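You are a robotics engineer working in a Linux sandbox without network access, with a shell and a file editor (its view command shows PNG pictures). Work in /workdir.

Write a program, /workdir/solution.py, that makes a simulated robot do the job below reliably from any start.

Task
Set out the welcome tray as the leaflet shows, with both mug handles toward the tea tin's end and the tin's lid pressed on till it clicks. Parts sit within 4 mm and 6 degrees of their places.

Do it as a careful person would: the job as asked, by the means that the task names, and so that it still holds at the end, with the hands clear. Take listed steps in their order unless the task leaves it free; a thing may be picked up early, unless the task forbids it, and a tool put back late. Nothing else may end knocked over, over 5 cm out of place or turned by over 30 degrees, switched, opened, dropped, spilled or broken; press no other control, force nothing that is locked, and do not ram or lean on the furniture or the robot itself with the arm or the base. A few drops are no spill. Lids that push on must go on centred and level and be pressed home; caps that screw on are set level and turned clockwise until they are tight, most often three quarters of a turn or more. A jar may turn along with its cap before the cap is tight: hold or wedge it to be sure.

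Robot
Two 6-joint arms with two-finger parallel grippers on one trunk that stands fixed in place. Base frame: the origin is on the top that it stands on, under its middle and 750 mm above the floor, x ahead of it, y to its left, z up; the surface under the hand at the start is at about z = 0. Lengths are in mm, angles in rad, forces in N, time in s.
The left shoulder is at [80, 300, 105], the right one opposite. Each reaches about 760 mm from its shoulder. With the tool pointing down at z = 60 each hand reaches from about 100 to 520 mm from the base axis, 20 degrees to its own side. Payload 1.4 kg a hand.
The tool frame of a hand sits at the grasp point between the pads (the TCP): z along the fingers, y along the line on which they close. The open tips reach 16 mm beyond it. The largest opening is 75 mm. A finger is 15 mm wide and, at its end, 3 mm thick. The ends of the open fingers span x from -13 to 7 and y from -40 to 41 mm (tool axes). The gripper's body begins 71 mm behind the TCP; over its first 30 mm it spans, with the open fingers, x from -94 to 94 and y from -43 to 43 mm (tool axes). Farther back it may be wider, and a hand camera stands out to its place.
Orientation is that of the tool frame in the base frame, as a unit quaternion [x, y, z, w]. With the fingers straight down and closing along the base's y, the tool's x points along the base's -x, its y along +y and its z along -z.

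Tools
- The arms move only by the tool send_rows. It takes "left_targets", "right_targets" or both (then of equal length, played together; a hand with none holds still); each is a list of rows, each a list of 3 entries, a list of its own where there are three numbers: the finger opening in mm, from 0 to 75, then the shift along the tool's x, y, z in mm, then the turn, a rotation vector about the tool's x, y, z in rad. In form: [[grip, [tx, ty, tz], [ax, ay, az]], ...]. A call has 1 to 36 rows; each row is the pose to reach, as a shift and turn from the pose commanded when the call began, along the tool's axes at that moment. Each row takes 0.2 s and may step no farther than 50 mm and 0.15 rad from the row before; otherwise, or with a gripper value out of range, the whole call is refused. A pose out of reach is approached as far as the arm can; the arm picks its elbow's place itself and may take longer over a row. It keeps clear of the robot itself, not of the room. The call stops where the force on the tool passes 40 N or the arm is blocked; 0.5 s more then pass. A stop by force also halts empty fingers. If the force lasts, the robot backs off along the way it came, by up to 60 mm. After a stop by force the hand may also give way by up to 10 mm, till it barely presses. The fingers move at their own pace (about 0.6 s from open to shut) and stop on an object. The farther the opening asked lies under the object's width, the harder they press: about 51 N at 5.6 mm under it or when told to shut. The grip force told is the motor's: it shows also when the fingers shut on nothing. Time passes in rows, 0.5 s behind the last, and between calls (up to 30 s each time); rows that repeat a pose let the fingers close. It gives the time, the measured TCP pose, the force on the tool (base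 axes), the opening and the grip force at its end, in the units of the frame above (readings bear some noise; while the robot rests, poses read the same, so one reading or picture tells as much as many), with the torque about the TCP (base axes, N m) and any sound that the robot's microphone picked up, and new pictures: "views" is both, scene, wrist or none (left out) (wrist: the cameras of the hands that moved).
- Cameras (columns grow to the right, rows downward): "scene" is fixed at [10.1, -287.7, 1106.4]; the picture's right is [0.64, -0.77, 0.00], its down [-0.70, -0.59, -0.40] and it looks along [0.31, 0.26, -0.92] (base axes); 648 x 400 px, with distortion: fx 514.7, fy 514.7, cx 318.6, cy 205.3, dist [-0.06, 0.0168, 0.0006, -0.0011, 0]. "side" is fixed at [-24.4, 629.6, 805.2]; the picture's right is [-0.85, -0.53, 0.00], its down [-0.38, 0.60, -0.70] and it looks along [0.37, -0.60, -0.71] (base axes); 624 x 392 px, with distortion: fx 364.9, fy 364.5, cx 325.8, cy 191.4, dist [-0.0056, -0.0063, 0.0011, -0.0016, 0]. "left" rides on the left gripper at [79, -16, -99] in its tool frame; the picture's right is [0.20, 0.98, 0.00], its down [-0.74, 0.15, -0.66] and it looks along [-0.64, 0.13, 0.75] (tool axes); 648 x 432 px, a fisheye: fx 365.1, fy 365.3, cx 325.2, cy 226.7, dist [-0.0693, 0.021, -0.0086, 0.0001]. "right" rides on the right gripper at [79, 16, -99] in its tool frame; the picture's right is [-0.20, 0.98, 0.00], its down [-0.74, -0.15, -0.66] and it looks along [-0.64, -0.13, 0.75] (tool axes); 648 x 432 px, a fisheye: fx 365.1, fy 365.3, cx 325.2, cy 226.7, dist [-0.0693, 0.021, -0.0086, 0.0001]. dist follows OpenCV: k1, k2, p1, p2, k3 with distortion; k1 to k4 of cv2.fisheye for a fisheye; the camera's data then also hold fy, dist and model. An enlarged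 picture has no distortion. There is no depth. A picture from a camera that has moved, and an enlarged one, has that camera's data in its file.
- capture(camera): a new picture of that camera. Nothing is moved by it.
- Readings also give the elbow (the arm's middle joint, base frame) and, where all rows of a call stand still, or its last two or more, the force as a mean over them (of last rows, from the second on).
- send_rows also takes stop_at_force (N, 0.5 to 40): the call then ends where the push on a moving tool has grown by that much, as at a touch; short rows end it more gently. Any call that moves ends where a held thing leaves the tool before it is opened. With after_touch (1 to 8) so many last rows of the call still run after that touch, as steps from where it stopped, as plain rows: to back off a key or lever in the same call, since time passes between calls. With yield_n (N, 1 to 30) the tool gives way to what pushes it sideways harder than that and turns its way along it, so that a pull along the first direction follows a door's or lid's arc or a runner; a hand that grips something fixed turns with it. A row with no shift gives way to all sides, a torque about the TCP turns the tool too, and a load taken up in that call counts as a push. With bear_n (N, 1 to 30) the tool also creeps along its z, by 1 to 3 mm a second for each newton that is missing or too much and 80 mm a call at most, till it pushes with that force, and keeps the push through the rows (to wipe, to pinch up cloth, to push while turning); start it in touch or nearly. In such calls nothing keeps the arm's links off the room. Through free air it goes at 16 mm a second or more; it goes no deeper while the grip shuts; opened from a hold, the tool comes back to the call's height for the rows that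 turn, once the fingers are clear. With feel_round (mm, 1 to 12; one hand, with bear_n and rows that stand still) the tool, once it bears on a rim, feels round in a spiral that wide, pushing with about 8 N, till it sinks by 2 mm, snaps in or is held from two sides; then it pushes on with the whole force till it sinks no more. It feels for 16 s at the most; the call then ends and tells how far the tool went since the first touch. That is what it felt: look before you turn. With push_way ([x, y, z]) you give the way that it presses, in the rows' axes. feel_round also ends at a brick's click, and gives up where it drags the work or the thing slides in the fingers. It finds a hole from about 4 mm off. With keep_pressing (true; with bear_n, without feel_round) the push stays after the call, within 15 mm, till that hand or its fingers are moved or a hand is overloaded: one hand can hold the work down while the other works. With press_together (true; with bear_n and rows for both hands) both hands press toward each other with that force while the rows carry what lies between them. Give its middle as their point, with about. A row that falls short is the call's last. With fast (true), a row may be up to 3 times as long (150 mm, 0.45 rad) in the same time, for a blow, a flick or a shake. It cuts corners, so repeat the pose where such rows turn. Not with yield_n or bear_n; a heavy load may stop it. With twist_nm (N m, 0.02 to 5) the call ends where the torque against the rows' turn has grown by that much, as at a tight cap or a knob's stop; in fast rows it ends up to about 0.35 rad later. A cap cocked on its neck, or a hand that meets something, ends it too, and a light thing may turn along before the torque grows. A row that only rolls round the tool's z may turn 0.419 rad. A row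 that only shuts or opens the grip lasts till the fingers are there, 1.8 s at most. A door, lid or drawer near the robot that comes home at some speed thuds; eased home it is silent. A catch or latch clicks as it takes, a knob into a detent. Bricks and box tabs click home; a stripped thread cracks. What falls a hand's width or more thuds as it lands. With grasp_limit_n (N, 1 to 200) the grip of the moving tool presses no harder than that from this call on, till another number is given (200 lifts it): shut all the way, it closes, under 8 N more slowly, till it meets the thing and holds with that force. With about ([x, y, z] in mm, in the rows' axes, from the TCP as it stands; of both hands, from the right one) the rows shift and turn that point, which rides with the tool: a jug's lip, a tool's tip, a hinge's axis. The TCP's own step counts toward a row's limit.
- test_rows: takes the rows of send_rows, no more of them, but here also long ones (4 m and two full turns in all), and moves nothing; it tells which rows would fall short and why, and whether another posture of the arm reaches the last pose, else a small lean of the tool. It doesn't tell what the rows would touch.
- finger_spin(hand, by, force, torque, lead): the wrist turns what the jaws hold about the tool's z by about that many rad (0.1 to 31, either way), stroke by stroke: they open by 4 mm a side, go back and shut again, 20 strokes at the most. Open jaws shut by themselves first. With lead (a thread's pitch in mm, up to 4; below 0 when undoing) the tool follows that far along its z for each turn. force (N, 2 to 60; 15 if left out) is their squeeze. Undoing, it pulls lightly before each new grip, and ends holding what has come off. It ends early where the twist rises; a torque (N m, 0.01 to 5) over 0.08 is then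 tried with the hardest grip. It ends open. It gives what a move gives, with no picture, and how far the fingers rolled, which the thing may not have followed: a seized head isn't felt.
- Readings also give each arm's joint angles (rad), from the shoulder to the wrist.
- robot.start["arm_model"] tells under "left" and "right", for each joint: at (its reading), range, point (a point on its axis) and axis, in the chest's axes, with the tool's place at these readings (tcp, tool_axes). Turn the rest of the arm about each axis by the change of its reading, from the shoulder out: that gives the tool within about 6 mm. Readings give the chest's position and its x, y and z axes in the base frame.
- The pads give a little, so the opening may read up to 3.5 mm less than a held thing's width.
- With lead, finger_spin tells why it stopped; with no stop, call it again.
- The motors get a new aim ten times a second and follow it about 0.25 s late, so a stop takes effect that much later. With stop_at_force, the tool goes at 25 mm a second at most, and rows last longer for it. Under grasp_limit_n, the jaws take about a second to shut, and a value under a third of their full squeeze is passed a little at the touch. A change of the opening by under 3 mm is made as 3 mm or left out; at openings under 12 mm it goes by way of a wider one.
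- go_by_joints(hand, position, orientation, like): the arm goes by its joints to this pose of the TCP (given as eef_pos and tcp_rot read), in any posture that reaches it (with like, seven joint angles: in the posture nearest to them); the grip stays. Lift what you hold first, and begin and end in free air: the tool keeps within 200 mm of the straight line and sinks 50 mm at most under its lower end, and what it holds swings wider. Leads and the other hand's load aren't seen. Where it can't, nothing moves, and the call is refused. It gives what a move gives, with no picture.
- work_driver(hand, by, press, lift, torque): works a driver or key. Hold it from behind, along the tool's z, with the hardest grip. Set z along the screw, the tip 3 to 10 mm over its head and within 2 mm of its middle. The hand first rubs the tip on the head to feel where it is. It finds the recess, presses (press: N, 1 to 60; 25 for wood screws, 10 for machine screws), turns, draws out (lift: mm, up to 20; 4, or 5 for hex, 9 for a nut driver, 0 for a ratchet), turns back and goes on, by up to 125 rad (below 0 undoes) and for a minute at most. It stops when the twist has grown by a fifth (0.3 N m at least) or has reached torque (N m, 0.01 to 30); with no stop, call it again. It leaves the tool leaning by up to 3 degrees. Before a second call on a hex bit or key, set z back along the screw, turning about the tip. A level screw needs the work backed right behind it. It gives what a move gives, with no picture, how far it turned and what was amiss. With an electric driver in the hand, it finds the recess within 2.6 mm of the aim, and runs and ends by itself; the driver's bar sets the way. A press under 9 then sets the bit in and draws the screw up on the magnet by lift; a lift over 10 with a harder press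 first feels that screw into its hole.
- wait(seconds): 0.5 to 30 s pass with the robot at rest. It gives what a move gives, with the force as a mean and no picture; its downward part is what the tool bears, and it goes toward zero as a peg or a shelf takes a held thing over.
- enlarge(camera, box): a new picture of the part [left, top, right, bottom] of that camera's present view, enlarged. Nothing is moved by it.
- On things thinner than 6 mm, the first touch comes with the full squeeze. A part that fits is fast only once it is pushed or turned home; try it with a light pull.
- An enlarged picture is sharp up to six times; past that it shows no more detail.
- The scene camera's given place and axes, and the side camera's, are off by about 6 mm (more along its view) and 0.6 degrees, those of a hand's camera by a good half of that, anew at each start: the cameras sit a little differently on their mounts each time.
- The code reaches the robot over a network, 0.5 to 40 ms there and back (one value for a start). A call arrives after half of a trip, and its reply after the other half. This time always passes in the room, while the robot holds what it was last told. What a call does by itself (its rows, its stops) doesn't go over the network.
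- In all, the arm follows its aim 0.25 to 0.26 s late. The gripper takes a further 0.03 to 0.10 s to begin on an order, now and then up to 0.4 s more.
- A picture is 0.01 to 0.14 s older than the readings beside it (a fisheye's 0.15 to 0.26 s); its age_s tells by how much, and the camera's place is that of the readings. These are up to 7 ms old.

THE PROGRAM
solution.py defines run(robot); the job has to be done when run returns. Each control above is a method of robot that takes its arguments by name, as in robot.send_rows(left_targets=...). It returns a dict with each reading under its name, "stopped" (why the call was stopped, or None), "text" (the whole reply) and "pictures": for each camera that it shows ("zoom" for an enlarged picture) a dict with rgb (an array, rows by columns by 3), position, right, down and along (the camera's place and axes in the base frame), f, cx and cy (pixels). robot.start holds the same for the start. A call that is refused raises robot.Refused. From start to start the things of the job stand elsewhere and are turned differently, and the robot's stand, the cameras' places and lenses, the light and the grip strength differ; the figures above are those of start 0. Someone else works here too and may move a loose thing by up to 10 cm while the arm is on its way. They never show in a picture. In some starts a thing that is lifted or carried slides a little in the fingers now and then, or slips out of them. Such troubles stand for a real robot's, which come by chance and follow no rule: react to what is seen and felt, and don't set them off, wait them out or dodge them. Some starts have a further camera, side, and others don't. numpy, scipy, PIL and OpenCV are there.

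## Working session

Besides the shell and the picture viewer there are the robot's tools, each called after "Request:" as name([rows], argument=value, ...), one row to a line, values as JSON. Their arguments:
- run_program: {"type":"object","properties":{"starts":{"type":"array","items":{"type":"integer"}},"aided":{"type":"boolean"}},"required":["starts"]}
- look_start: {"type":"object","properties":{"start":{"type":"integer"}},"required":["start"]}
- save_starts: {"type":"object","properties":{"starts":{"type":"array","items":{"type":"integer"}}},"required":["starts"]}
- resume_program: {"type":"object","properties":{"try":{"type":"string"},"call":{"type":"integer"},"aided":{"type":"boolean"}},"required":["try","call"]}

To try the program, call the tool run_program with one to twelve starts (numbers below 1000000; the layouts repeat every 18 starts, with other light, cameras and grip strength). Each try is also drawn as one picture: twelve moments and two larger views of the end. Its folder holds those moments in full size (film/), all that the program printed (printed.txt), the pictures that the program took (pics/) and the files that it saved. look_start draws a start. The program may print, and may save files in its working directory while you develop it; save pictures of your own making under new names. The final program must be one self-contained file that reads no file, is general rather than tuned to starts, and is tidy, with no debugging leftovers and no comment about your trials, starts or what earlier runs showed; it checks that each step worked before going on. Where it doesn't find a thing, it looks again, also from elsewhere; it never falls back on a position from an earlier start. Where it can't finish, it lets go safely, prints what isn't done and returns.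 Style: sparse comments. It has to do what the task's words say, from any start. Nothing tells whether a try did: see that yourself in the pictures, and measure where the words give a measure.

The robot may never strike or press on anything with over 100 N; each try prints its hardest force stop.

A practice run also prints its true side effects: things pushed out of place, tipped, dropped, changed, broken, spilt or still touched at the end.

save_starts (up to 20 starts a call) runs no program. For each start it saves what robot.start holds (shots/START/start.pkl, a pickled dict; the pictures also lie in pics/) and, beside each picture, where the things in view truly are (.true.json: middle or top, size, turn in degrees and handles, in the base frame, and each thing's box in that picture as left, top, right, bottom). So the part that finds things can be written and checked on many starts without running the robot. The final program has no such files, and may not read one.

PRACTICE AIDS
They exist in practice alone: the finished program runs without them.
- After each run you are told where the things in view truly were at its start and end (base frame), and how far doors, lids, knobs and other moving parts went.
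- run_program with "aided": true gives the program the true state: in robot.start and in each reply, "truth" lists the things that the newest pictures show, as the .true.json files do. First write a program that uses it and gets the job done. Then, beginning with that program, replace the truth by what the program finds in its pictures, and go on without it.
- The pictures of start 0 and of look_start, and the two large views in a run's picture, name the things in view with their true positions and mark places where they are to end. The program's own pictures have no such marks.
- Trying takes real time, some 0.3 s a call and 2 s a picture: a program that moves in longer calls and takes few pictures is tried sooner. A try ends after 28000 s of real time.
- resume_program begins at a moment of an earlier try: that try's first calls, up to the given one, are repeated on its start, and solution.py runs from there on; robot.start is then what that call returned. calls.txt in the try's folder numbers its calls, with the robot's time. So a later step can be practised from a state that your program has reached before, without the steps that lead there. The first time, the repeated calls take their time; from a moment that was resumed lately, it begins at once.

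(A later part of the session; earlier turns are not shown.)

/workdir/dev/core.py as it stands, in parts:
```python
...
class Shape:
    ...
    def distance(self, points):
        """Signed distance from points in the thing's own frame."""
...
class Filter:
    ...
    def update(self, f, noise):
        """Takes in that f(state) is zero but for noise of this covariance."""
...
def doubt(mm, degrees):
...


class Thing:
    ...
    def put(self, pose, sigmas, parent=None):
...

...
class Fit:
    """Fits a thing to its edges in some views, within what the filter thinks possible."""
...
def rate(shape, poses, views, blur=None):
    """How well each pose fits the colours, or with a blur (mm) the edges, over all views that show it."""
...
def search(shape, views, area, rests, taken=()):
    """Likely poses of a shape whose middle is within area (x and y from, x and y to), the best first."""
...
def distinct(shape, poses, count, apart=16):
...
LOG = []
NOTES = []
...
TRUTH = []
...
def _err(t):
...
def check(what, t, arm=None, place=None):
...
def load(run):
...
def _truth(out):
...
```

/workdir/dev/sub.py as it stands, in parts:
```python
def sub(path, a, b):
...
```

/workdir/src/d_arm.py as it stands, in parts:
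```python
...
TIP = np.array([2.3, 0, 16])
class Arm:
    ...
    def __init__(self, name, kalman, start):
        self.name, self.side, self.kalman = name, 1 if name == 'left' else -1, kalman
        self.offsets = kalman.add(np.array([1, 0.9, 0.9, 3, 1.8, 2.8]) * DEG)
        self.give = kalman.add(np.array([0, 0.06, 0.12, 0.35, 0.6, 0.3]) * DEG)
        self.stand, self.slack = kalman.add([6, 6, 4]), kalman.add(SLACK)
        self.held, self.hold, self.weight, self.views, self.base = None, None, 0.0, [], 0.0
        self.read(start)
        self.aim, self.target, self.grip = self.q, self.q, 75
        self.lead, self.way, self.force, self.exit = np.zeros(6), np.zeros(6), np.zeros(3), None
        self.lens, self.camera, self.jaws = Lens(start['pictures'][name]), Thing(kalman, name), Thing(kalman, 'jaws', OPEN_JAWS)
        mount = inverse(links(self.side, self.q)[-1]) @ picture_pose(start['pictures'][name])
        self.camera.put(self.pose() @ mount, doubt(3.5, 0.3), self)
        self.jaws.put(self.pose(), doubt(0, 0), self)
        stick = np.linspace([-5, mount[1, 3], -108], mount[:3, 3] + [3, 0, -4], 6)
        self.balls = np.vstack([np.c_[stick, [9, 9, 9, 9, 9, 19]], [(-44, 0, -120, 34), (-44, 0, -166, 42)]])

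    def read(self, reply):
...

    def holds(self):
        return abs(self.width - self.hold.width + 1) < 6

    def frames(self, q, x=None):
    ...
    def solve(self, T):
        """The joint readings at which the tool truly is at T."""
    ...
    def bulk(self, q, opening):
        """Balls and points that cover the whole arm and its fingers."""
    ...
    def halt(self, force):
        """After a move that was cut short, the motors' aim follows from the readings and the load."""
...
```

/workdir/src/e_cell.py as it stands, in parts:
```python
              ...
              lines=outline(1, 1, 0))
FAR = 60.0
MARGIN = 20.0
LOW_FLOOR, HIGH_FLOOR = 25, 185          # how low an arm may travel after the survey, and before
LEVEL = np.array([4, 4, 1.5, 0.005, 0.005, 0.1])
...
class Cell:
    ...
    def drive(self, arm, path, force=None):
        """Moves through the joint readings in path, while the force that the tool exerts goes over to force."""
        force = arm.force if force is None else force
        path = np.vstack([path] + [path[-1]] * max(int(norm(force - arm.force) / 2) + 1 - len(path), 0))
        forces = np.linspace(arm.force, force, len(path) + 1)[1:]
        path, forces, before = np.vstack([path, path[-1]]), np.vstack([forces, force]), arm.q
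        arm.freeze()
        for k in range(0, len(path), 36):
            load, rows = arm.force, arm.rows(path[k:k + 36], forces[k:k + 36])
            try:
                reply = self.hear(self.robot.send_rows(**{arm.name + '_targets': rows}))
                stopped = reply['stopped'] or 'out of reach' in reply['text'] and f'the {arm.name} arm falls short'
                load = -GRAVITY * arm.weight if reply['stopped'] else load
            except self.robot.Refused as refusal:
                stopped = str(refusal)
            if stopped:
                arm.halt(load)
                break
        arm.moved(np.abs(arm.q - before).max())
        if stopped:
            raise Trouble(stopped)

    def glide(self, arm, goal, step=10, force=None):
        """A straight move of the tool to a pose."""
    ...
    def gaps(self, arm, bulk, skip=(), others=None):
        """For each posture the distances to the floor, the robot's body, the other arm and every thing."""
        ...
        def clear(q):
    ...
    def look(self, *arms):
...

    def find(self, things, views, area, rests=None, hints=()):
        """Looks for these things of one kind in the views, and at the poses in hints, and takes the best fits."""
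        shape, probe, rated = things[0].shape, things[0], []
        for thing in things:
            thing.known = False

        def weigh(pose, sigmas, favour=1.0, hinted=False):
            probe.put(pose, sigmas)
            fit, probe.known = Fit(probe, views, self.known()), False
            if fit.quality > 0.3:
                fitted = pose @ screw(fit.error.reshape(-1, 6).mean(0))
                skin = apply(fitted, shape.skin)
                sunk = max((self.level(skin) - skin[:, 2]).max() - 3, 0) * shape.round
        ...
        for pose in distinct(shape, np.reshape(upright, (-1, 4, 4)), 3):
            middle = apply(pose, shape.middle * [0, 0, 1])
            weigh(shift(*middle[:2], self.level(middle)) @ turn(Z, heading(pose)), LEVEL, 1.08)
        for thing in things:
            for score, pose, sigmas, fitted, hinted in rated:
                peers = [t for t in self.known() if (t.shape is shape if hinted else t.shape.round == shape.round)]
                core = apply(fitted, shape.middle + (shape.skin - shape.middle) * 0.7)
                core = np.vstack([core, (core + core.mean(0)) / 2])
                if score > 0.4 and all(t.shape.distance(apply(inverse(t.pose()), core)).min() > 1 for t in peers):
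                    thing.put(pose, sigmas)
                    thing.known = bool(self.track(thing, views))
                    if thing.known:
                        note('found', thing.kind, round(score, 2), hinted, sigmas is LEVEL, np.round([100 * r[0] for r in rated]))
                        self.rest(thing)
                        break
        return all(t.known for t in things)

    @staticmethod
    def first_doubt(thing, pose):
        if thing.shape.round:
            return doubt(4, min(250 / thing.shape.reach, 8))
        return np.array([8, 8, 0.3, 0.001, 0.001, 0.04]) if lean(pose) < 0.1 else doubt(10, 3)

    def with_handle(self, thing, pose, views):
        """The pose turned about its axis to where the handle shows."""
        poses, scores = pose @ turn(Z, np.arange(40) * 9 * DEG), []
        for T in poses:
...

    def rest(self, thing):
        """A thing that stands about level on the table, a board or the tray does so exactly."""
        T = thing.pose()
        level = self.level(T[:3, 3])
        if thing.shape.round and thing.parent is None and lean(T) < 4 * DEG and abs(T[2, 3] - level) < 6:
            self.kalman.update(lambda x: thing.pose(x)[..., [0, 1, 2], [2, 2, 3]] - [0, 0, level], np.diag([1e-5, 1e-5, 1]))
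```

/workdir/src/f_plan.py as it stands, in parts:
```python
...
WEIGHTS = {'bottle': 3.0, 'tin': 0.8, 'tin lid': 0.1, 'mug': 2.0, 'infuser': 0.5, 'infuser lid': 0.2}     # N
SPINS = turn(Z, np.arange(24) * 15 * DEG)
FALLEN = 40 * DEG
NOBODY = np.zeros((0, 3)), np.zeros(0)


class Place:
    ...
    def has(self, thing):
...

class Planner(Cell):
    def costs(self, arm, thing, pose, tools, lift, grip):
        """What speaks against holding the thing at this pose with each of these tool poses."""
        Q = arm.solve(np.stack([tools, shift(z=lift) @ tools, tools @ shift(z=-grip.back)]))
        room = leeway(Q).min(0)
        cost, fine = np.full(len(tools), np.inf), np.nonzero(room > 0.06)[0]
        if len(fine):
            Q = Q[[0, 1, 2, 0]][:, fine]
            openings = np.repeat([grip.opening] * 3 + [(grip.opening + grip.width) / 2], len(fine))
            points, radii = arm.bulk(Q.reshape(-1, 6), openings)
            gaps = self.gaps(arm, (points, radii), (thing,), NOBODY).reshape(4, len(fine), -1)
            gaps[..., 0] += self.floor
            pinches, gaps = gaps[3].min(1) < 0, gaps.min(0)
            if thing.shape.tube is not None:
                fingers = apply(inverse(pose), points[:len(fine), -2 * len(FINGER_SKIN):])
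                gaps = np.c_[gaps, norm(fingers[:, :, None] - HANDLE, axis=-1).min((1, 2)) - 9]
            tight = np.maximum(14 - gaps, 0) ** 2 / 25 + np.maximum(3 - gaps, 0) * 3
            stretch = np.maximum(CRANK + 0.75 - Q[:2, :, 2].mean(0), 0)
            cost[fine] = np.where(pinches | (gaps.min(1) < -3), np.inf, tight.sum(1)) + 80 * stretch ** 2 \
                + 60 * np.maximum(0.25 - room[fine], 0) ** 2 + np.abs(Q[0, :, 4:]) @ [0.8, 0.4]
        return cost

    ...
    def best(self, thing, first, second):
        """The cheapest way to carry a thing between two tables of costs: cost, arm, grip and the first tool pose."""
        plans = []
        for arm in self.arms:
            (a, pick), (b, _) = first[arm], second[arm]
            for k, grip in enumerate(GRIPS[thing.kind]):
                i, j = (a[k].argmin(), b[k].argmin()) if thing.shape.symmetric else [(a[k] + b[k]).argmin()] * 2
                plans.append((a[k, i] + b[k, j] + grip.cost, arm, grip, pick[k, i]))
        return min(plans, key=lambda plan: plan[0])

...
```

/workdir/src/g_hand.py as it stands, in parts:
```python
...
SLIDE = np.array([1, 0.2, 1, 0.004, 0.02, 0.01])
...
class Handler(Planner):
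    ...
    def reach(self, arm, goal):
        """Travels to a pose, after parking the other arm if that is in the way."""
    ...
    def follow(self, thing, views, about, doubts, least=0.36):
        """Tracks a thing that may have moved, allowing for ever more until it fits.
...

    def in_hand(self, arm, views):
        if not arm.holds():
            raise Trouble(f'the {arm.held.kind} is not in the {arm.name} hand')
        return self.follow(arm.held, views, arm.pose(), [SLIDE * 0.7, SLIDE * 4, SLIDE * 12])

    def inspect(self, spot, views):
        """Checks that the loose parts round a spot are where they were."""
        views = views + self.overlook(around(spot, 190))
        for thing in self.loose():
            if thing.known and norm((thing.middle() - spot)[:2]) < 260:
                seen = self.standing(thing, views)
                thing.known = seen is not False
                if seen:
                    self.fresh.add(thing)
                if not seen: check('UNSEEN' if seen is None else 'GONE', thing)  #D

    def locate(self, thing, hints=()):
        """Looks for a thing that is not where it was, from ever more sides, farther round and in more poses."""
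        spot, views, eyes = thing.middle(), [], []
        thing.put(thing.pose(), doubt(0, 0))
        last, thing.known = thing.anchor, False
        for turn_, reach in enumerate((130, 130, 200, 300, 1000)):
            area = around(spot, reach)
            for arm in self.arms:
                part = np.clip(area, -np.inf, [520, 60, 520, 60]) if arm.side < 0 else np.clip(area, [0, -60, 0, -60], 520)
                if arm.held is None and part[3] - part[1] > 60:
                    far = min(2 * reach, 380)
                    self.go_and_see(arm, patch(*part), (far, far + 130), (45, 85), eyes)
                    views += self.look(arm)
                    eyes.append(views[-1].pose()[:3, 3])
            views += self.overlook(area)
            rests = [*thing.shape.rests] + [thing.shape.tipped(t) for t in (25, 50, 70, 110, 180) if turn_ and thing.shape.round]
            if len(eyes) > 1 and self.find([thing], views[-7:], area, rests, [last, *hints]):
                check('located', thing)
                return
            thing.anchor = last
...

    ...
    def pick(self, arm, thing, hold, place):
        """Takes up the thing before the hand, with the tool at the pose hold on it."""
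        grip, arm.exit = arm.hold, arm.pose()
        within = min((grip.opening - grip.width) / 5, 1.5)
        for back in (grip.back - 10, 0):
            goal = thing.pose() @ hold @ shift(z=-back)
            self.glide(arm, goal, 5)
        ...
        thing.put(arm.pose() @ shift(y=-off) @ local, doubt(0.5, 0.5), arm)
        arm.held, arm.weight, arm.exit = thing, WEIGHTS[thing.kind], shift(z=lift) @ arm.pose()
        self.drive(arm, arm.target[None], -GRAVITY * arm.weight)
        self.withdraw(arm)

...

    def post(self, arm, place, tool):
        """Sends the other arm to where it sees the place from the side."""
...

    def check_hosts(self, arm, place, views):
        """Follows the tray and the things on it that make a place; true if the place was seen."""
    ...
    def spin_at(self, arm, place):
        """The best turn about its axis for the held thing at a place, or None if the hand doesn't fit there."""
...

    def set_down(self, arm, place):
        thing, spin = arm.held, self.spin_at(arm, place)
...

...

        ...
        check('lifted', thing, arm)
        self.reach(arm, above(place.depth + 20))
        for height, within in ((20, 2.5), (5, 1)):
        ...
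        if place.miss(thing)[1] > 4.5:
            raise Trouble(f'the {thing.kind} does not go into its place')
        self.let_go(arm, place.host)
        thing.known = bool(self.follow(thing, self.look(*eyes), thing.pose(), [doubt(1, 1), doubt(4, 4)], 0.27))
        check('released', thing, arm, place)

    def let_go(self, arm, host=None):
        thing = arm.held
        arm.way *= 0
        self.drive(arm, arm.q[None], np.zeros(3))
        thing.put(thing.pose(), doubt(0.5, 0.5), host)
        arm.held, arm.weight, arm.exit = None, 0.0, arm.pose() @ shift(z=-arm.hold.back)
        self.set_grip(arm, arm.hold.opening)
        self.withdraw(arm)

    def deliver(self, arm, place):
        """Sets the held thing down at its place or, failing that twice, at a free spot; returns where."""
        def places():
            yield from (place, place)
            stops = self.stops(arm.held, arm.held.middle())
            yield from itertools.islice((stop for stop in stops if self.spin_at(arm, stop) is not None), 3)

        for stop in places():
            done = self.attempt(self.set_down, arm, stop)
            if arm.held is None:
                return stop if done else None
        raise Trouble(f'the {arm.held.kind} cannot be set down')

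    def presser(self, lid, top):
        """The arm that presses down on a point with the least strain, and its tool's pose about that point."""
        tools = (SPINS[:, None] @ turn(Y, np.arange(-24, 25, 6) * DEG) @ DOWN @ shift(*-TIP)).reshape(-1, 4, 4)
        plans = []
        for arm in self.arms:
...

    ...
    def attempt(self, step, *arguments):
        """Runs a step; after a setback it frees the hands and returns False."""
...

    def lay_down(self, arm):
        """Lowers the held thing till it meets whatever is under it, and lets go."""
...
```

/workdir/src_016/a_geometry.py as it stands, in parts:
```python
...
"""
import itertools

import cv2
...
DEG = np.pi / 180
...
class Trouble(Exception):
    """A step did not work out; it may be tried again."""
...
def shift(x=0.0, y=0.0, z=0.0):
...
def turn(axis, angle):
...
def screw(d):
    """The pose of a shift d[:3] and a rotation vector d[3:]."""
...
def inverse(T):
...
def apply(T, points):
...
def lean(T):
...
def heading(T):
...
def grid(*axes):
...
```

```bash
cd /workdir && cat > /tmp/e.py <<'E'
import sys; sys.path.insert(0,'dev')
from sub import sub
def cut(f,a,b,new):
    s=open('src/'+f).read();i=s.index(a);j=s.index(b,i) if b else len(s);open('src/'+f,'w').write(s[:i]+new+s[j:])
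sub('a_geometry.py','import itertools\n','import collections\nimport itertools\n')
sub('d_arm.py','''    def holds(self):
        return abs(self.width - self.hold.width + 1) < 6
''','''    def holds(self):
        return self.width > 6
''')
sub('d_arm.py','''self.held, self.hold, self.weight, self.views, self.base = None, None, 0.0, [], 0.0''','''self.held, self.hold, self.weight, self.girth = None, None, 0.0, 0.0
        self.views, self.base = [], 0.0''')
sub('e_cell.py','''            if stopped:
                arm.halt(load)
                break
''','''            if stopped:
                arm.halt(load)
            if arm.held is not None and abs(arm.width - arm.girth) > 2.5:
                arm.girth, arm.held.known = arm.width, False
                stopped = stopped or f'the {arm.held.kind} slips'
            if stopped:
                break
''')
cut('e_cell.py','    def find(self','        for thing in things:\n            for score','''    def find(self, things, views, poses, hints=(), least=0.4):
        """Fits things of one kind at likely poses and takes the best fits. At hints they may be inside others."""
        shape, probe, rated = things[0].shape, things[0], []
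        centre = shape.middle * [0, 0, 1]
        for thing in things:
            thing.known = False

        def weigh(pose, sigmas=None, hinted=False):
            sigmas = self.first_doubt(probe, pose) if sigmas is None else sigmas
            probe.put(pose, sigmas)
            fit, probe.known = Fit(probe, views, self.known()), False
            if fit.quality > 0.3:
                fitted = pose @ screw(fit.error.reshape(-1, 6).mean(0))
                skin = apply(fitted, shape.skin)
                sunk = max((self.level(skin) - skin[:, 2]).max() - 3, 0) * shape.round
                likely = (1.08 if sigmas is LEVEL else 0.85 if lean(fitted) > 2 else 1) / (1 + (sunk / 10) ** 2)
                score = likely * fit.quality * min(rate(shape, fitted[None], views)[0] / 0.55, 1)
                rated.append((score, pose, sigmas, fitted, hinted))
                rated.sort(key=lambda candidate: -candidate[0])

        for k, pose in enumerate([*hints, *poses]):
            weigh(pose if shape.tube is None else self.with_handle(probe, pose, views), None, k < len(hints))
        best = [fitted for *_, fitted, hinted in rated if shape.round and not hinted]
        for k, pose in enumerate(distinct(shape, np.reshape(best, (-1, 4, 4)), 3)):
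            middle = apply(pose, centre)
            if lean(pose) < 0.5:
                weigh(shift(*middle[:2], self.level(middle)) @ turn(Z, heading(pose)), LEVEL)
            elif k < len(things):
                for slide, flip in grid(np.arange(-2, 3) / 3, (0, np.pi)):
                    weigh(pose @ shift(*centre * (1 + slide)) @ turn(X, flip) @ shift(*-centre))
''')
sub('e_cell.py','if score > 0.4 and all(','if score > least and all(')
sub('e_cell.py','''    @staticmethod
    def first_doubt''','''    def seek(self, things, views, area, rests=None, hints=(), least=0.4):
        """Looks for things of one kind within an area."""
        shape = things[0].shape
        taken = [t for t in self.known() if t.shape.round == shape.round and t not in things]
        return self.find(things, views, search(shape, views, area, rests or shape.rests, taken), hints, least)

    @staticmethod
    def first_doubt''')
cut('e_cell.py','    def rest(self',None,'''    def rest(self, thing):
        """A part that seems to stand level on the table, a board or the tray, or to touch it, does so exactly."""
        if not thing.shape.round or thing.parent is not None:
            return
        T = thing.pose()
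        level = self.level(T[:3, 3])
        if lean(T) < 4 * DEG and abs(T[2, 3] - level) < 6:
            self.kalman.update(lambda x: thing.pose(x)[..., [0, 1, 2], [2, 2, 3]] - [0, 0, level], np.diag([1e-5, 1e-5, 1]))
        elif lean(T) > FALLEN:
            skin = apply(T, thing.shape.skin)
            k, level = skin[:, 2].argmin(), self.level(skin)
            if abs(skin[k, 2] - level[k]) < 6:
                self.kalman.update(lambda x: apply(thing.pose(x), thing.shape.skin[k])[..., 2:] - level[k], np.diag([2.0]))


''')
sub('f_plan.py','FALLEN = 40 * DEG\n','')
sub('e_cell.py','FAR = 60.0\n','FALLEN = 40 * DEG\nFAR = 60.0\n')
s=open('src/h_job.py').read().replace('self.find(','self.seek(');open('src/h_job.py','w').write(s)
sub('f_plan.py','''class Planner(Cell):
''','''class Planner(Cell):
    def __init__(self, robot):
        super().__init__(robot)
        self.tried = collections.Counter()

''')
sub('f_plan.py','''                plans.append((a[k, i] + b[k, j] + grip.cost, arm, grip, pick[k, i]))''','''                cost = a[k, i] + b[k, j] + grip.cost + 3 * self.tried[thing, arm, grip]
                plans.append((cost, arm, grip, pick[k, i]))''')
cut('g_hand.py','    def in_hand(','    def inspect(','''    def in_hand(self, arm, views):
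        """Follows the held thing; where it has slipped far, tries all ways in which it can lie between the pads."""
        thing, tool = arm.held, arm.pose()
        if not arm.holds():
            raise Trouble(f'the {thing.kind} is not in the {arm.name} hand')
        if thing.known and self.follow(thing, views, tool, [SLIDE * 0.7, SLIDE * 4, SLIDE * 12]):
            return True
        before, known, shape = thing.pose(), thing.known, thing.shape
        x, z, angle = grid(*[np.arange(-96, 97, 6)] * 2, np.arange(36) * 10 * DEG).T
        middle = apply(inverse(tool), thing.middle()) * [1, 0, 1]
        poses = tool @ shift(x, 0, z) @ turn(Y, angle) @ shift(*-middle) @ inverse(tool) @ before
        poses = poses[shape.distance(apply(inverse(poses) @ tool, TIP / 2)) < 3]
        poses = poses[np.argsort(-rate(shape, poses, views) * rate(shape, poses, views, 3))[:500]]
        found = self.find([thing], views, (), [before, *distinct(shape, poses, 8, 10)], 0.33)
        thing.put(thing.pose() if found else before, doubt(1, 1), arm)
        thing.known = found or known
        check(f'regain {found}', thing)
        return found

''')
sub('g_hand.py','''            if len(eyes) > 1 and self.find([thing], views[-7:], area, rests, [last, *hints]):''','''            if len(eyes) > 1 and self.seek([thing], views[-7:], area, rests, [last, *hints], 0.52 - 0.03 * turn_):''')
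sub('g_hand.py','''(25, 50, 70, 110, 180)''','''(25, 50, 70, 110, 135, 180)''')
sub('g_hand.py','''        grip, arm.exit = arm.hold, arm.pose()
''','''        grip, arm.exit = arm.hold, arm.pose()
        self.tried[thing, arm, grip] += 1
''')
sub('g_hand.py','''        if not arm.holds():
            raise Trouble(f'the {arm.name} hand missed the {thing.kind}')''','''        if not -6 < arm.width - grip.width < 1.5:
            raise Trouble(f'the {arm.name} hand has not closed on the {thing.kind} alone')''')
sub('g_hand.py','''        arm.held, arm.weight, arm.exit = thing, WEIGHTS[thing.kind], shift(z=lift) @ arm.pose()
''','''        arm.held, arm.girth, arm.weight, arm.exit = thing, arm.width, WEIGHTS[thing.kind], shift(z=lift) @ arm.pose()
''')
cut('g_hand.py','    def post(','        points, radii','''    def post(self, arm, place):
        """Sends the other arm to where it sees the place from the side."""
        tool = self.heights(arm, place)(0)
        postures = arm.solve(np.array([tool, shift(z=place.depth + 30) @ tool, tool @ shift(z=-arm.hold.back)]))
''')
cut('g_hand.py','    def set_down(','        self.reach(arm, above(place.depth + 20))','''    def heights(self, arm, place):
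        """A function that gives the tool's pose for the held thing to be so high over its place."""
        thing, spin = arm.held, self.spin_at(arm, place)
        if spin is None:
            raise Trouble(f'the {thing.kind} cannot be set down as it is held')
        return lambda height: shift(z=height) @ place.pose() @ spin @ inverse(thing.pose()) @ arm.pose()

    def lower(self, arm, place, eyes):
        """Brings the held thing over its place and down into it, under the cameras of the arms in eyes."""
        thing, above = arm.held, self.heights(arm, place)
''')
sub('g_hand.py','''            raise Trouble(f'the {thing.kind} does not go into its place')
        self.let_go''','''            raise Trouble(f'the {thing.kind} does not go into its place')

    def set_down(self, arm, place):
        thing = arm.held
        eyes = self.arms if place.host is not None and self.post(arm, place) else [arm]
        views = self.look(*eyes)
        thing.known = self.in_hand(arm, views)
        if not thing.known:
            raise Trouble(f'the {thing.kind} is not seen in the {arm.name} hand')
        self.check_hosts(arm, place, views)
        self.inspect(thing.middle(), views)
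        check('lifted', thing, arm)
        if not place.has(thing):
            self.lower(arm, place, eyes)
        self.let_go''')
cut('g_hand.py','    def deliver(','    def presser(','''    def deliver(self, arm, place):
        """Sets the held thing down at its place or, failing that twice, at a free spot; returns where."""
        def places():
            yield from (place, place)
            stops = self.stops(arm.held, arm.held.middle())
            yield from itertools.islice((stop for stop in stops if self.spin_at(arm, stop) is not None), 3)

        for stop in places():
            doubtful = not arm.held.known
            done = self.attempt(self.set_down, arm, stop)
            if arm.held is None:
                return stop if done else None
            if doubtful and not arm.held.known:
                break
        self.lay_down(arm)

''')
cut('g_hand.py','    def lay_down(',None,'''    def sink(self, arm):
        """Goes down till the held thing bears on something or the hand has no more room."""
        lags = []
        for _ in range(50):
            goal = shift(z=-8) @ arm.frames(arm.target)[6]
            room = self.gaps(arm, arm.bulk(arm.solve(goal[None]), arm.width))[0]
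            lags.append(arm.pose()[2, 3] - goal[2, 3])
            if min(room[0] + self.floor, *room[1:]) < 2 or lags[-1] > min(lags) + 9:
                break
            self.glide(arm, goal, 4)

    def lay_down(self, arm):
        """Puts the held thing down where it is."""
        self.attempt(self.sink, arm)
        if arm.held is not None:
            thing = arm.held
            self.let_go(arm)
            thing.known = False


''')
E
python3 /tmp/e.py && ./build.sh && cat > dev/t33.py <<'E'
from t10 import *
import collections
def st(run,c,cache={}):
    if run not in cache: cache.clear();cache[run]=load(run)
    start,L,ST=cache[run];core.LOG[:]=L[:c];core.TRUTH[:]=start['truth']
    for _,_,o in L[:c]: core._truth(o)
    j,V=pickle.loads(ST[c]);j.tried=collections.Counter();return j,V,ST
if __name__=='__main__':
  run=sys.argv[1]
  for c in map(int,sys.argv[2].split(',')):
    j,V,ST=st(run,c);a=next(a for a in j.arms if a.held);a.held.known=False;t0=time.time();NOTES.clear()
    print(c,len(V),j.in_hand(a,V),round(time.time()-t0,1),*core._err(a.held),NOTES[0] if len(NOTES)>1 else '')
E
python3 dev/t33.py 017_start20 106,136,143,148,153,159 2>&1 | cut -c1-200; python3 dev/t33.py 017_start25 111,117,132 2>&1 | cut -c1-200
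```

```text
106 1 True 1.0 true [399.0, -365.0, 114.0] 0 err [ 9.  -0.5 -8. ] 3.8 106 found bottle 0.67 True False [67. 63. 62. 59. 59. 50. 49. 46. 45.]
136 2 True 1.3 true [502.0, -238.0, 51.0] 90 err [ 8.9  7.  -4.5] -7.2 136 found bottle 0.61 True False [61. 36. 34. 31. 31. 31. 23.]
143 2 True 1.9 true [278.0, -61.0, 92.0] 164 err [6.7 1.7 1.4] 0.3 143 found bottle 0.37 True False [37.]
148 1 False 1.1 true [254.0, -52.0, 90.0] 157 err [16.8 23.4 50.3] -152.8 
153 1 True 1.0 true [123.0, -84.0, 65.0] 127 err [10.9  1.7  1.9] 0.2 153 found bottle 0.33 True False [33. 26.]
159 1 True 1.0 true [183.0, -168.0, 70.0] 127 err [11.4  2.6  0.3] -1.3 159 found bottle 0.58 True False [58. 28.]
111 1 False 1.0 true [331.0, 0.0, 69.0] 73 err [ -6.1 -13.3   3.9] -59.8 
117 1 False 1.3 true [360.0, 198.0, 98.0] 55 err [ -1.8 -17.5   0.6] -54.7 
132 1 False 1.3 true [159.0, 176.0, 100.0] 55 err [ -0.  -15.6   4.1] -54.8 
```

```bash
cd /workdir && ls && wc -l src/*.py && cat build.sh && ls runs | tail -20 && df -h /workdir | tail -1
```

```text
build.sh
dev
mont.py
nn.sh
pics
runs
shots
solution.py
src
src_013
src_016
start0
v
   129 src/a_geometry.py
   230 src/b_shapes.py
   381 src/c_sight.py
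   132 src/d_arm.py
   396 src/e_cell.py
   159 src/f_plan.py
   371 src/g_hand.py
   168 src/h_job.py
   174 src/z_debug.py
  2140 total
#!/bin/sh
cd /workdir
cat src/[a-z]_*.py > dev/core.py
if [ "$1" = final ]; then cat src/[a-y]_*.py | grep -vE '^\s*(note|check)\(|#D$' | python3 -c "import sys;print(sys.stdin.read().rstrip())" > solution.py; else cp dev/core.py solution.py; fi
python3 -c "import ast;ast.parse(open('solution.py').read())"
015_start2
015_start3
015_start5
015_start9
016_start10
016_start11
016_start13
016_start14
016_start15
016_start17
016_start2
016_start9
017_start11
017_start18
017_start20
017_start22
017_start24
017_start25
017_start27
017_start30
/dev/vda        252G  7.0G   75G   9% /
```

```bash
cd /workdir && cat src/a_geometry.py src/b_shapes.py
```

```text
"""Sets out the welcome tray: bottles, tea tin and its lid, mugs, infusers and their lids.

Known shapes are fitted to the edges in the pictures. One Kalman filter holds the places of the
things together with the errors of arms and cameras. Lengths are in mm, poses are 4 x 4 matrices.
"""
import collections
import itertools

import cv2
import numpy as np
from scipy.linalg import block_diag
from scipy.spatial import ConvexHull, cKDTree
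from scipy.spatial.transform import Rotation

DEG = np.pi / 180
X, Y, Z = 0, 1, 2
DOWN = np.diag([-1.0, 1.0, -1.0, 1.0])
norm = np.linalg.norm
rng = np.random.default_rng(0)


class Trouble(Exception):
    """A step did not work out; it may be tried again."""


# ---------------------------------------------------------------- poses

def unit(v):
    return v / (norm(v, axis=-1, keepdims=True) + 1e-9)


def shift(x=0.0, y=0.0, z=0.0):
    T = np.zeros(np.broadcast(x, y, z).shape + (4, 4)) + np.eye(4)
    T[..., 0, 3], T[..., 1, 3], T[..., 2, 3] = x, y, z
    return T


def turn(axis, angle):
    T = np.zeros(np.shape(angle) + (4, 4)) + np.eye(4)
    i, j = (axis + 1) % 3, (axis + 2) % 3
    T[..., i, i] = T[..., j, j] = np.cos(angle)
    T[..., j, i], T[..., i, j] = np.sin(angle), -np.sin(angle)
    return T


def frame(rotation, position):
    T = shift(*np.moveaxis(np.asarray(position, float), -1, 0))
    T[..., :3, :3] = rotation
    return T


def screw(d):
    """The pose of a shift d[:3] and a rotation vector d[3:]."""
    angle = norm(d[..., 3:], axis=-1)[..., None, None] + 1e-12
    K = np.cross(np.eye(3), d[..., None, 3:]) / angle
    return frame(np.eye(3) + np.sin(angle) * K + (1 - np.cos(angle)) * K @ K, d[..., :3])


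def unscrew(T):
    v = Rotation.from_matrix(T[..., :3, :3].reshape(-1, 3, 3)).as_rotvec()
    return np.concatenate([T[..., :3, 3], v.reshape(T.shape[:-2] + (3,))], -1)


def inverse(T):
    R = np.swapaxes(T[..., :3, :3], -1, -2)
    return frame(R, -(R @ T[..., :3, 3:])[..., 0])


def apply(T, points):
    if np.ndim(points) == 1:
        return T[..., :3, :3] @ points + T[..., :3, 3]
    return points @ np.swapaxes(T[..., :3, :3], -1, -2) + T[..., None, :3, 3]


def lean(T):
    return np.arccos(np.clip(T[..., 2, 2], -1, 1))


def heading(T):
    return np.arctan2(T[..., 1, 0], T[..., 0, 0])


def grid(*axes):
    return np.stack(np.meshgrid(*axes, indexing='ij'), -1).reshape(-1, len(axes)).astype(float)


# ---------------------------------------------------------------- kinematics

CHAIN = [((0, 0, 0), Z), ((20, 0, 0), Y), ((0, 0, 264), Y), ((-60, 0, 245), Y), ((0, 0, 74), X), ((0, 0, 0), Z)]
FLANGE = shift(44, 0, 166.26)
FOREARM, CRANK = np.hypot(245, 60), np.arctan2(60, 245)
LOW = np.array([-2.58, -1.535, CRANK + 0.25, -1.535, -1.535, -2.059])
HIGH = np.array([2.58, 2.059, 3.054, 1.535, 1.535, 2.059])


def links(side, q):
    """The frames of the six joints and of the tool; side is 1 for the left arm, -1 for the right."""
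    T, frames = shift(60, 300 * side, 105), []
    for k, (offset, axis) in enumerate(CHAIN):
        T = T @ shift(*offset) @ turn(axis, q[..., k])
        frames.append(T)
    return frames + [T @ FLANGE]


def joints(side, T):
    """Inverse kinematics; an unreachable pose gives a stretched elbow, which is beyond the limits."""
    W = shift(-60, -300 * side, -105) @ T @ inverse(FLANGE)
    base = np.arctan2(W[..., 1, 3], W[..., 0, 3])
    M = turn(Z, -base) @ W
    swing = -np.arcsin(np.clip(M[..., 1, 2], -1, 1))
    pitch = np.arctan2(M[..., 0, 2], M[..., 2, 2]) % (2 * np.pi)
    roll = heading(turn(X, -swing) @ turn(Y, -pitch) @ M)
    r, z = M[..., 0, 3] - 20 - 74 * np.sin(pitch), M[..., 2, 3] - 74 * np.cos(pitch)
    bend = np.arccos(np.clip((r * r + z * z - 264 ** 2 - FOREARM ** 2) / (2 * 264 * FOREARM), -1, 1))
    shoulder = np.arctan2(r, z) - np.arctan2(FOREARM * np.sin(bend), 264 + FOREARM * np.cos(bend))
    return np.stack([base, shoulder, bend + CRANK, pitch - shoulder - bend - CRANK, swing, roll], -1)


def leeway(q):
    return np.minimum(q - LOW, HIGH - q).min(-1)


def torques(frames, point, force):
    """The joint torques (N m) of a force (N) that acts at a point of the hand."""
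    F = np.stack(frames[:6], -3)
    axes = np.stack([T[..., :3, axis] for T, (_, axis) in zip(frames, CHAIN)], -2)
    return (np.cross(point[..., None, :] - F[..., :3, 3], force) * axes).sum(-1) / 1000


# ---------------------------------------------------------------- shapes

def box(low, high):
    return grid(*zip(low, high))


def outline(a, b, z, weight=1.0):
    c = [(a, b, z), (-a, b, z), (-a, -b, z), (a, -b, z)]
    return [(c[i - 1], c[i], weight) for i in range(4)]


def hull_hides(planes, points, rays, lengths, grow=0.0):
    depth, rate = points @ planes[:, :3].T + planes[:, 3] - grow, rays @ planes[:, :3].T + 1e-12
    t = -depth / rate
    enter, leave = np.where(rate < 0, t, 0).max(1), np.where(rate > 0, t, np.inf).min(1)
    return np.maximum(enter, 0) < np.minimum(leave, lengths)


def lathe_hides(profile, points, rays, lengths):
    (x, y, z), (dx, dy, dz) = points.T[:, :, None], rays.T[:, :, None]
    (r0, z0), (r1, z1) = profile[:-1, :2].T, profile[1:, :2].T
    flat = z0 == z1
    slope = (r1 - r0) / np.where(flat, 1, z1 - z0)
    with np.errstate(all='ignore'):
        t = (z0 - z) / dz
        r = np.hypot(x + t * dx, y + t * dy)
        hit = flat & (t > 1) & (t < lengths[:, None]) & ((r - r0) * (r - r1) < 0)
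        m = r0 + slope * (z - z0)
        a, b = dx * dx + dy * dy - (slope * dz) ** 2, x * dx + y * dy - m * slope * dz
        root = np.sqrt(b * b - a * (x * x + y * y - m * m))
        for t in ((-b - root) / a, (-b + root) / a):
            hit |= ~flat & (t > 1) & (t < lengths[:, None]) & ((z + t * dz - z0) * (z + t * dz - z1) <= 0)
    return hit.any(1)


class Shape:
    """What a thing looks like and the room it takes.

    lathes: (centre, profile), the profile in rows of radius, height and weight of the edge there
    paint: (colour, points on the surface); on a round thing they face its x axis
    solids: blocks as centre, half sizes and a radius round their upright edges
    rests: the poses in which it can lie on a level top
    """

    def __init__(self, lathes=(), lines=(), hulls=(), tube=None, paint=(), solids=(), rests=(np.eye(4),)):
        self.lathes = [(np.array(c, float), np.array(p, float)) for c, p in lathes]
        self.hulls = [np.unique(ConvexHull(h).equations.round(6), axis=0) for h in hulls]
        self.tube, self.rests, self.solids = tube, rests, np.array(solids, float).reshape(-1, 7)
        self.round = len(lathes) == 1
        self.symmetric = self.round and tube is None
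        self.paint = [(colour, np.array(points, float)) for colour, points in paint]
        rows = []
        for centre, profile in self.lathes:
            for r, z, weight in profile[profile[:, 2] > 0]:
                a = np.linspace(0, 2 * np.pi, int(24 + 1.3 * r), endpoint=False)
                ring = np.c_[np.cos(a), np.sin(a), 0 * a] * r
                rows.append(np.c_[centre + ring + [0, 0, z], np.cross([0, 0, a[1]], ring), weight + 0 * a])
        self.fixed = np.vstack(rows + [self.stroke(*line) for line in lines])
        low, high = self.fixed[:, :3].min(0), self.fixed[:, :3].max(0)
        self.middle, self.size = (low + high) / 2, high - low
        self.reach = norm(self.size) / 2 + (0 if tube is None else 15)
        self.skin = np.array([(x + p * np.sign(np.cos(a)) + r * np.cos(a), y + q * np.sign(np.sin(a)) + r * np.sin(a), z + dz)
                              for x, y, z, p, q, h, r in self.solids for a in np.arange(12) * np.pi / 6
                              for dz in np.linspace(-h, h, 2 + int(h / 18))])
        self.sketches = None

    @staticmethod
    def stroke(a, b, weight):
        a, step = np.array(a, float), np.subtract(b, a)
        n = int(min(norm(step) / 2.5 + 1, 45))
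        return np.c_[a + np.outer(np.arange(n) + 0.5, step / n), np.tile(np.r_[step / n, weight], (n, 1))]

    def edges(self, eye):
        """The edges seen from eye, in rows of point, tangent and weight."""
        rows = [self.fixed]
        for centre, profile in self.lathes:
            e = eye - centre
            for (r0, z0, _), (r1, z1, _) in zip(profile[:-1], profile[1:]):
                if z1 - z0 > 2.5:
                    c = (r0 + (r1 - r0) / (z1 - z0) * (e[2] - z0)) / (np.hypot(e[0], e[1]) + 1e-9)
                    for a in np.arctan2(e[1], e[0]) + np.array([-1, 1]) * np.arccos(c) if abs(c) < 0.97 else ():
                        out = np.array([np.cos(a), np.sin(a), 0])
                        rows.append(self.stroke(centre + r0 * out + [0, 0, z0], centre + r1 * out + [0, 0, z1], 1))
        if self.tube is not None:
            path, radius = self.tube
            mid, step = (path[1:] + path[:-1]) / 2, np.diff(path, axis=0)
            across = unit(np.cross(step, eye - mid)) * radius
            rows += [np.c_[mid + sign * across, step, np.ones(len(mid))] for sign in (-1, 1)]
        rows = np.vstack(rows)
        return rows[~self.hides(rows[:, :3], eye)]

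    def hides(self, points, eye):
        lengths = norm(eye - points, axis=1)
        rays = (eye - points) / lengths[:, None]
        hidden = np.zeros(len(points), bool)
        for centre, profile in self.lathes:
            top = profile[:, 1].max()
            miss = norm(np.cross(centre + [0, 0, top / 2] - points, rays), axis=1)
            near = miss < np.hypot(profile[:, 0].max(), top / 2)
            if near.any():
                hidden[near] |= lathe_hides(profile, points[near] - centre, rays[near], lengths[near])
        for planes in self.hulls:
            hidden |= hull_hides(planes, points, rays, lengths, -0.1)
        return hidden

    def sketch(self, poses, eye):
        """Poses turned to face the eye, and for each a few of the edges that show from there."""
        if self.sketches is None:
            angles = (np.arange(12) + 0.5) * np.pi / 12 if self.round else [0]
            self.sketches = []
            for a in angles:
                rows = self.edges(self.middle + 400 * np.array([np.sin(a), 0, np.cos(a)]))
                if self.round:
                    rows = rows[np.hypot(rows[:, 0], rows[:, 1]) < self.size[0] / 2 + 1]
                share = np.cumsum(rows[:, 6] * norm(rows[:, 3:6], axis=1))
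                self.sketches.append(rows[np.searchsorted(share, (np.arange(80) + 0.5) / 80 * share[-1]), :6])
            self.sketches = np.array(self.sketches)
        if not self.round:
            return poses, np.zeros(len(poses), int)
        e = unit(apply(inverse(poses), eye) - self.middle)
        return poses @ turn(Z, np.arctan2(e[:, 1], e[:, 0])), (np.arccos(e[:, 2]) * 11.999 / np.pi).astype(int)

    def tipped(self, degrees):
        T = turn(Y, degrees * DEG)
        return shift(z=-apply(T, self.fixed[:, :3])[:, 2].min()) @ T

    def distance(self, points):
        """Signed distance from points in the thing's own frame."""
        best = np.inf
        for x, y, z, a, b, h, r in self.solids:
            u, v = np.abs(points[..., 0] - x) - a, np.abs(points[..., 1] - y) - b
            side = np.hypot(np.maximum(u, 0), np.maximum(v, 0)) + np.minimum(np.maximum(u, v), 0) - r
            top = np.abs(points[..., 2] - z) - h
            outside = np.hypot(np.maximum(side, 0), np.maximum(top, 0))
            best = np.minimum(best, outside + np.minimum(np.maximum(side, top), 0))
        return best


def drum(radius, bottom, top, x=0, y=0):
    return x, y, (bottom + top) / 2, 0, 0, (top - bottom) / 2, radius


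def face(*spots, spread=(-0.7, 0, 0.7)):
    return [(r * np.cos(a), r * np.sin(a), z) for r, z in spots for a in spread]


def turned(profile, **more):
    return Shape([((0, 0, 0), profile)], **more)


def lying(radius, tilt=90):
    return shift(z=radius) @ turn(Y, tilt * DEG)


ALL_ROUND = np.arange(6) * np.pi / 3
UPRIGHT = np.eye(4)
TOPS = {'tray': 10, 'board': 8}
RINGS = {'bottle': [(-60, 52), (60, 52)], 'mug': [(0, -42), (-120, -42)], 'tin': [(125, -42)]}
BORES = {'bottle': 28.4, 'mug': 35.4, 'tin': 27.4}
HANDLE = np.array([(x, 0, 73) for x in (36, 40, 44)]
                  + [(48.2 + 10 * np.sin(a), 0, 63 + 10 * np.cos(a)) for a in np.linspace(0, np.pi / 2, 5)]
                  + [(58.2, 0, z) for z in np.linspace(59.8, 43.8, 6)]
                  + [(48.2 + 10 * np.cos(a), 0, 40.6 - 10 * np.sin(a)) for a in np.linspace(0, np.pi / 2, 5)]
                  + [(x, 0, 30.6) for x in (44, 40, 36)])

SHAPES = {
    'tray': Shape(
        [((x, y, 0), [(r + 4.8, 10, .5), (r + 4.8, 21.2, 1), (r + 1.3, 21.2, 1), (r, 18.1, 1), (r, 10, .5)])
         for kind, r in BORES.items() for x, y in RINGS[kind]],
        outline(178, 98, 22) + outline(172.7, 92.7, 22) + outline(178, 98, 4) + outline(172.7, 92.7, 10, .5),
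        [box((-178, -98, 0), (178, -92.7, 22)), box((-178, 92.7, 0), (178, 98, 22)),
         box((-178, -98, 0), (-172.7, 98, 22)), box((172.7, -98, 0), (178, 98, 22))],
        paint=[('wood', [(-145, 60, 10), (0, 60, 10), (145, 60, 10), (-60, -50, 10), (65, -50, 10)])],
        solids=[(0, 0, 5, 178, 98, 5, 0)] + [(0, 95.3 * s, 11, 178, 2.7, 11, 0) for s in (-1, 1)]
        + [(175.3 * s, 0, 11, 2.7, 98, 11, 0) for s in (-1, 1)]
        + [drum(r + 4.8, 0, 21.2, x, y) for kind, r in BORES.items() for x, y in RINGS[kind]]),
    'board': Shape(
        (), outline(99.4, 134.4, 8) + outline(99.4, 134.4, 1.7), [box((-99.4, -134.4, 1.7), (99.4, 134.4, 8))],
        paint=[('pine', grid((-85, 0, 85), (-120, -40, 40, 120), [8]))], solids=[(0, 0, 4, 100, 135, 4, 0)]),
    'leaflet': Shape(
        (), outline(148.5, 210, 0), paint=[('grey', grid((-135, 0, 135), (-195, -100, 0, 100, 195), [0]))],
        solids=[(0, 0, -30, 150, 210, 31, 0)], rests=[shift(z=134) @ turn(Y, -59 * DEG)]),
    'bottle': turned(
        [(0, 0, 0), (22, 0, .5), (26.6, 3.3, .5), (26.6, 104.3, 0), (11.6, 145, 0), (11.6, 150, 0), (13.5, 150, 1),
         (13.5, 164, 1), (0, 164, 0)],
        paint=[('green', face((26.6, 14), (26.6, 96), (23, 114), (17, 130)))],
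        solids=[drum(27, 0, 112), drum(22, 112, 130), drum(14.5, 130, 164)],
        rests=[UPRIGHT, lying(27), lying(27, 80)]),
    'tin': turned(
        [(0, 0, 0), (23.9, 0, .5), (25.4, 2, .5), (25.4, 60.3, 1), (23.7, 60.3, .5), (23.7, 68, .5), (22.2, 70, 1),
         (0, 70, 0)],
        paint=[('red', face((25.4, 15), (25.4, 32), (25.4, 50))), ('grey', face((12, 70)))],
        solids=[drum(26, 0, 70)], rests=[UPRIGHT, lying(26)]),
    'tin lid': turned(
        [(0, 0, 0), (27.2, 0, 1), (27.2, 13.5, 1), (26.1, 15, .5), (0, 15, 0)],
        paint=[('red', face((20, 15), (8, 15), spread=ALL_ROUND) + face((27.2, 7)))], solids=[drum(27.5, 0, 15)]),
    'mug': turned(
        [(0, 0, 0), (30.2, 0, .5), (34.1, 5.6, .5), (34.1, 74, 1), (34.1, 79, 1), (34.1, 83.5, 1), (32.6, 85, 0),
         (30.4, 84, 1), (30.4, 5, 0), (0, 5, 0)], tube=(HANDLE, 4),
        paint=[('grey', face((34, 20), (34, 45), (34, 64)) + face((15, 85), spread=ALL_ROUND))],
        solids=[drum(34, 0, 85), (46, 0, 52, 12, 0, 25, 4.5)], rests=[UPRIGHT, lying(34)]),
    'infuser': turned(
        [(0, 0, 0), (22.9, 0, .5), (26.9, 4, .5), (26.9, 55, 0), (33, 55, 1), (33, 58.1, 1), (27.1, 58.1, .5),
         (27.1, 69, 1), (24.3, 68, 1), (24.3, 3, 0), (0, 3, 0)],
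        paint=[('grey', face((27, 15), (27, 40), (27, 63)) + face((12, 69), spread=ALL_ROUND))],
        solids=[drum(27, 0, 69), drum(33, 55, 58)], rests=[UPRIGHT, lying(27, 83)]),
    'infuser lid': turned(
        [(0, 0, 0), (20.5, 0, .5), (23.8, 3.1, 0), (23.8, 6.3, 0), (28.9, 6.3, 1), (28.9, 9.2, 1), (6.8, 14.2, .5),
         (8.6, 17.7, 0), (8.6, 29.2, .5), (6.5, 31, 1), (0, 31, 0)],
        paint=[('teal', face((24, 10), (15, 12), spread=ALL_ROUND) + face((8.6, 23)))],
        solids=[drum(29, 0, 12), drum(9, 12, 31)]),
}

# A finger in the tool's axes, with y counted outward from its gripping face.
KNUCKLE = [(7.7, 0, -13), (-28, 0, -13), (7.7, 7, -13), (-28, 6, -13)]
FINGER = [np.array(KNUCKLE + [(7.6, 0, 16), (-3, 0, 16), (7.6, 2.5, 16), (-3, 2.5, 16)], float),
          np.array(KNUCKLE + [(7, 24, -50), (7, 24, -68), (7, 3, -68), (-72, 3, -54), (-72, 3, -68),
                              (-72, 16, -54), (-72, 16, -68)], float)]
FINGER_HULLS = [ConvexHull(h).equations for h in FINGER]
FINGER_SKIN = np.unique(np.round([a + (b - a) * t for h in FINGER for a, b in itertools.combinations(h, 2)
                                  if a[0] == b[0] or (a[0] < 0) == (b[0] < 0) or a[2] == b[2]
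                                  for t in np.linspace(0, 1, 2 + int(norm(b - a) / 22))]), axis=0)
FINGER_SKIN = FINGER_SKIN[np.unique(FINGER_SKIN // [12, 5, 12], axis=0, return_index=True)[1]]
PALM = ConvexHull(box((-94, -52, -100), (14, 52, -66))).equations
PALM_BALLS = np.c_[grid((-76, -52, -28, -3), (-42, -14, 14, 42), [-86]), np.full(16, 18)]
OPEN_JAWS = Shape(lines=[(np.multiply(a, [1, s, 1]), np.multiply(b, [1, s, 1]), w) for s in (-1, 1) for a, b, w in (
    ((-6.9, 36.8, 10), (-48, 39.5, -34.6), 1), ((7.6, 40.4, 11), (7.8, 44.5, -13), 1),
    ((7.8, 44.5, -13), (6.9, 60.85, -49.9), 1), ((7.6, 36.7, 8), (7.2, 40.8, -55), .5))])
```

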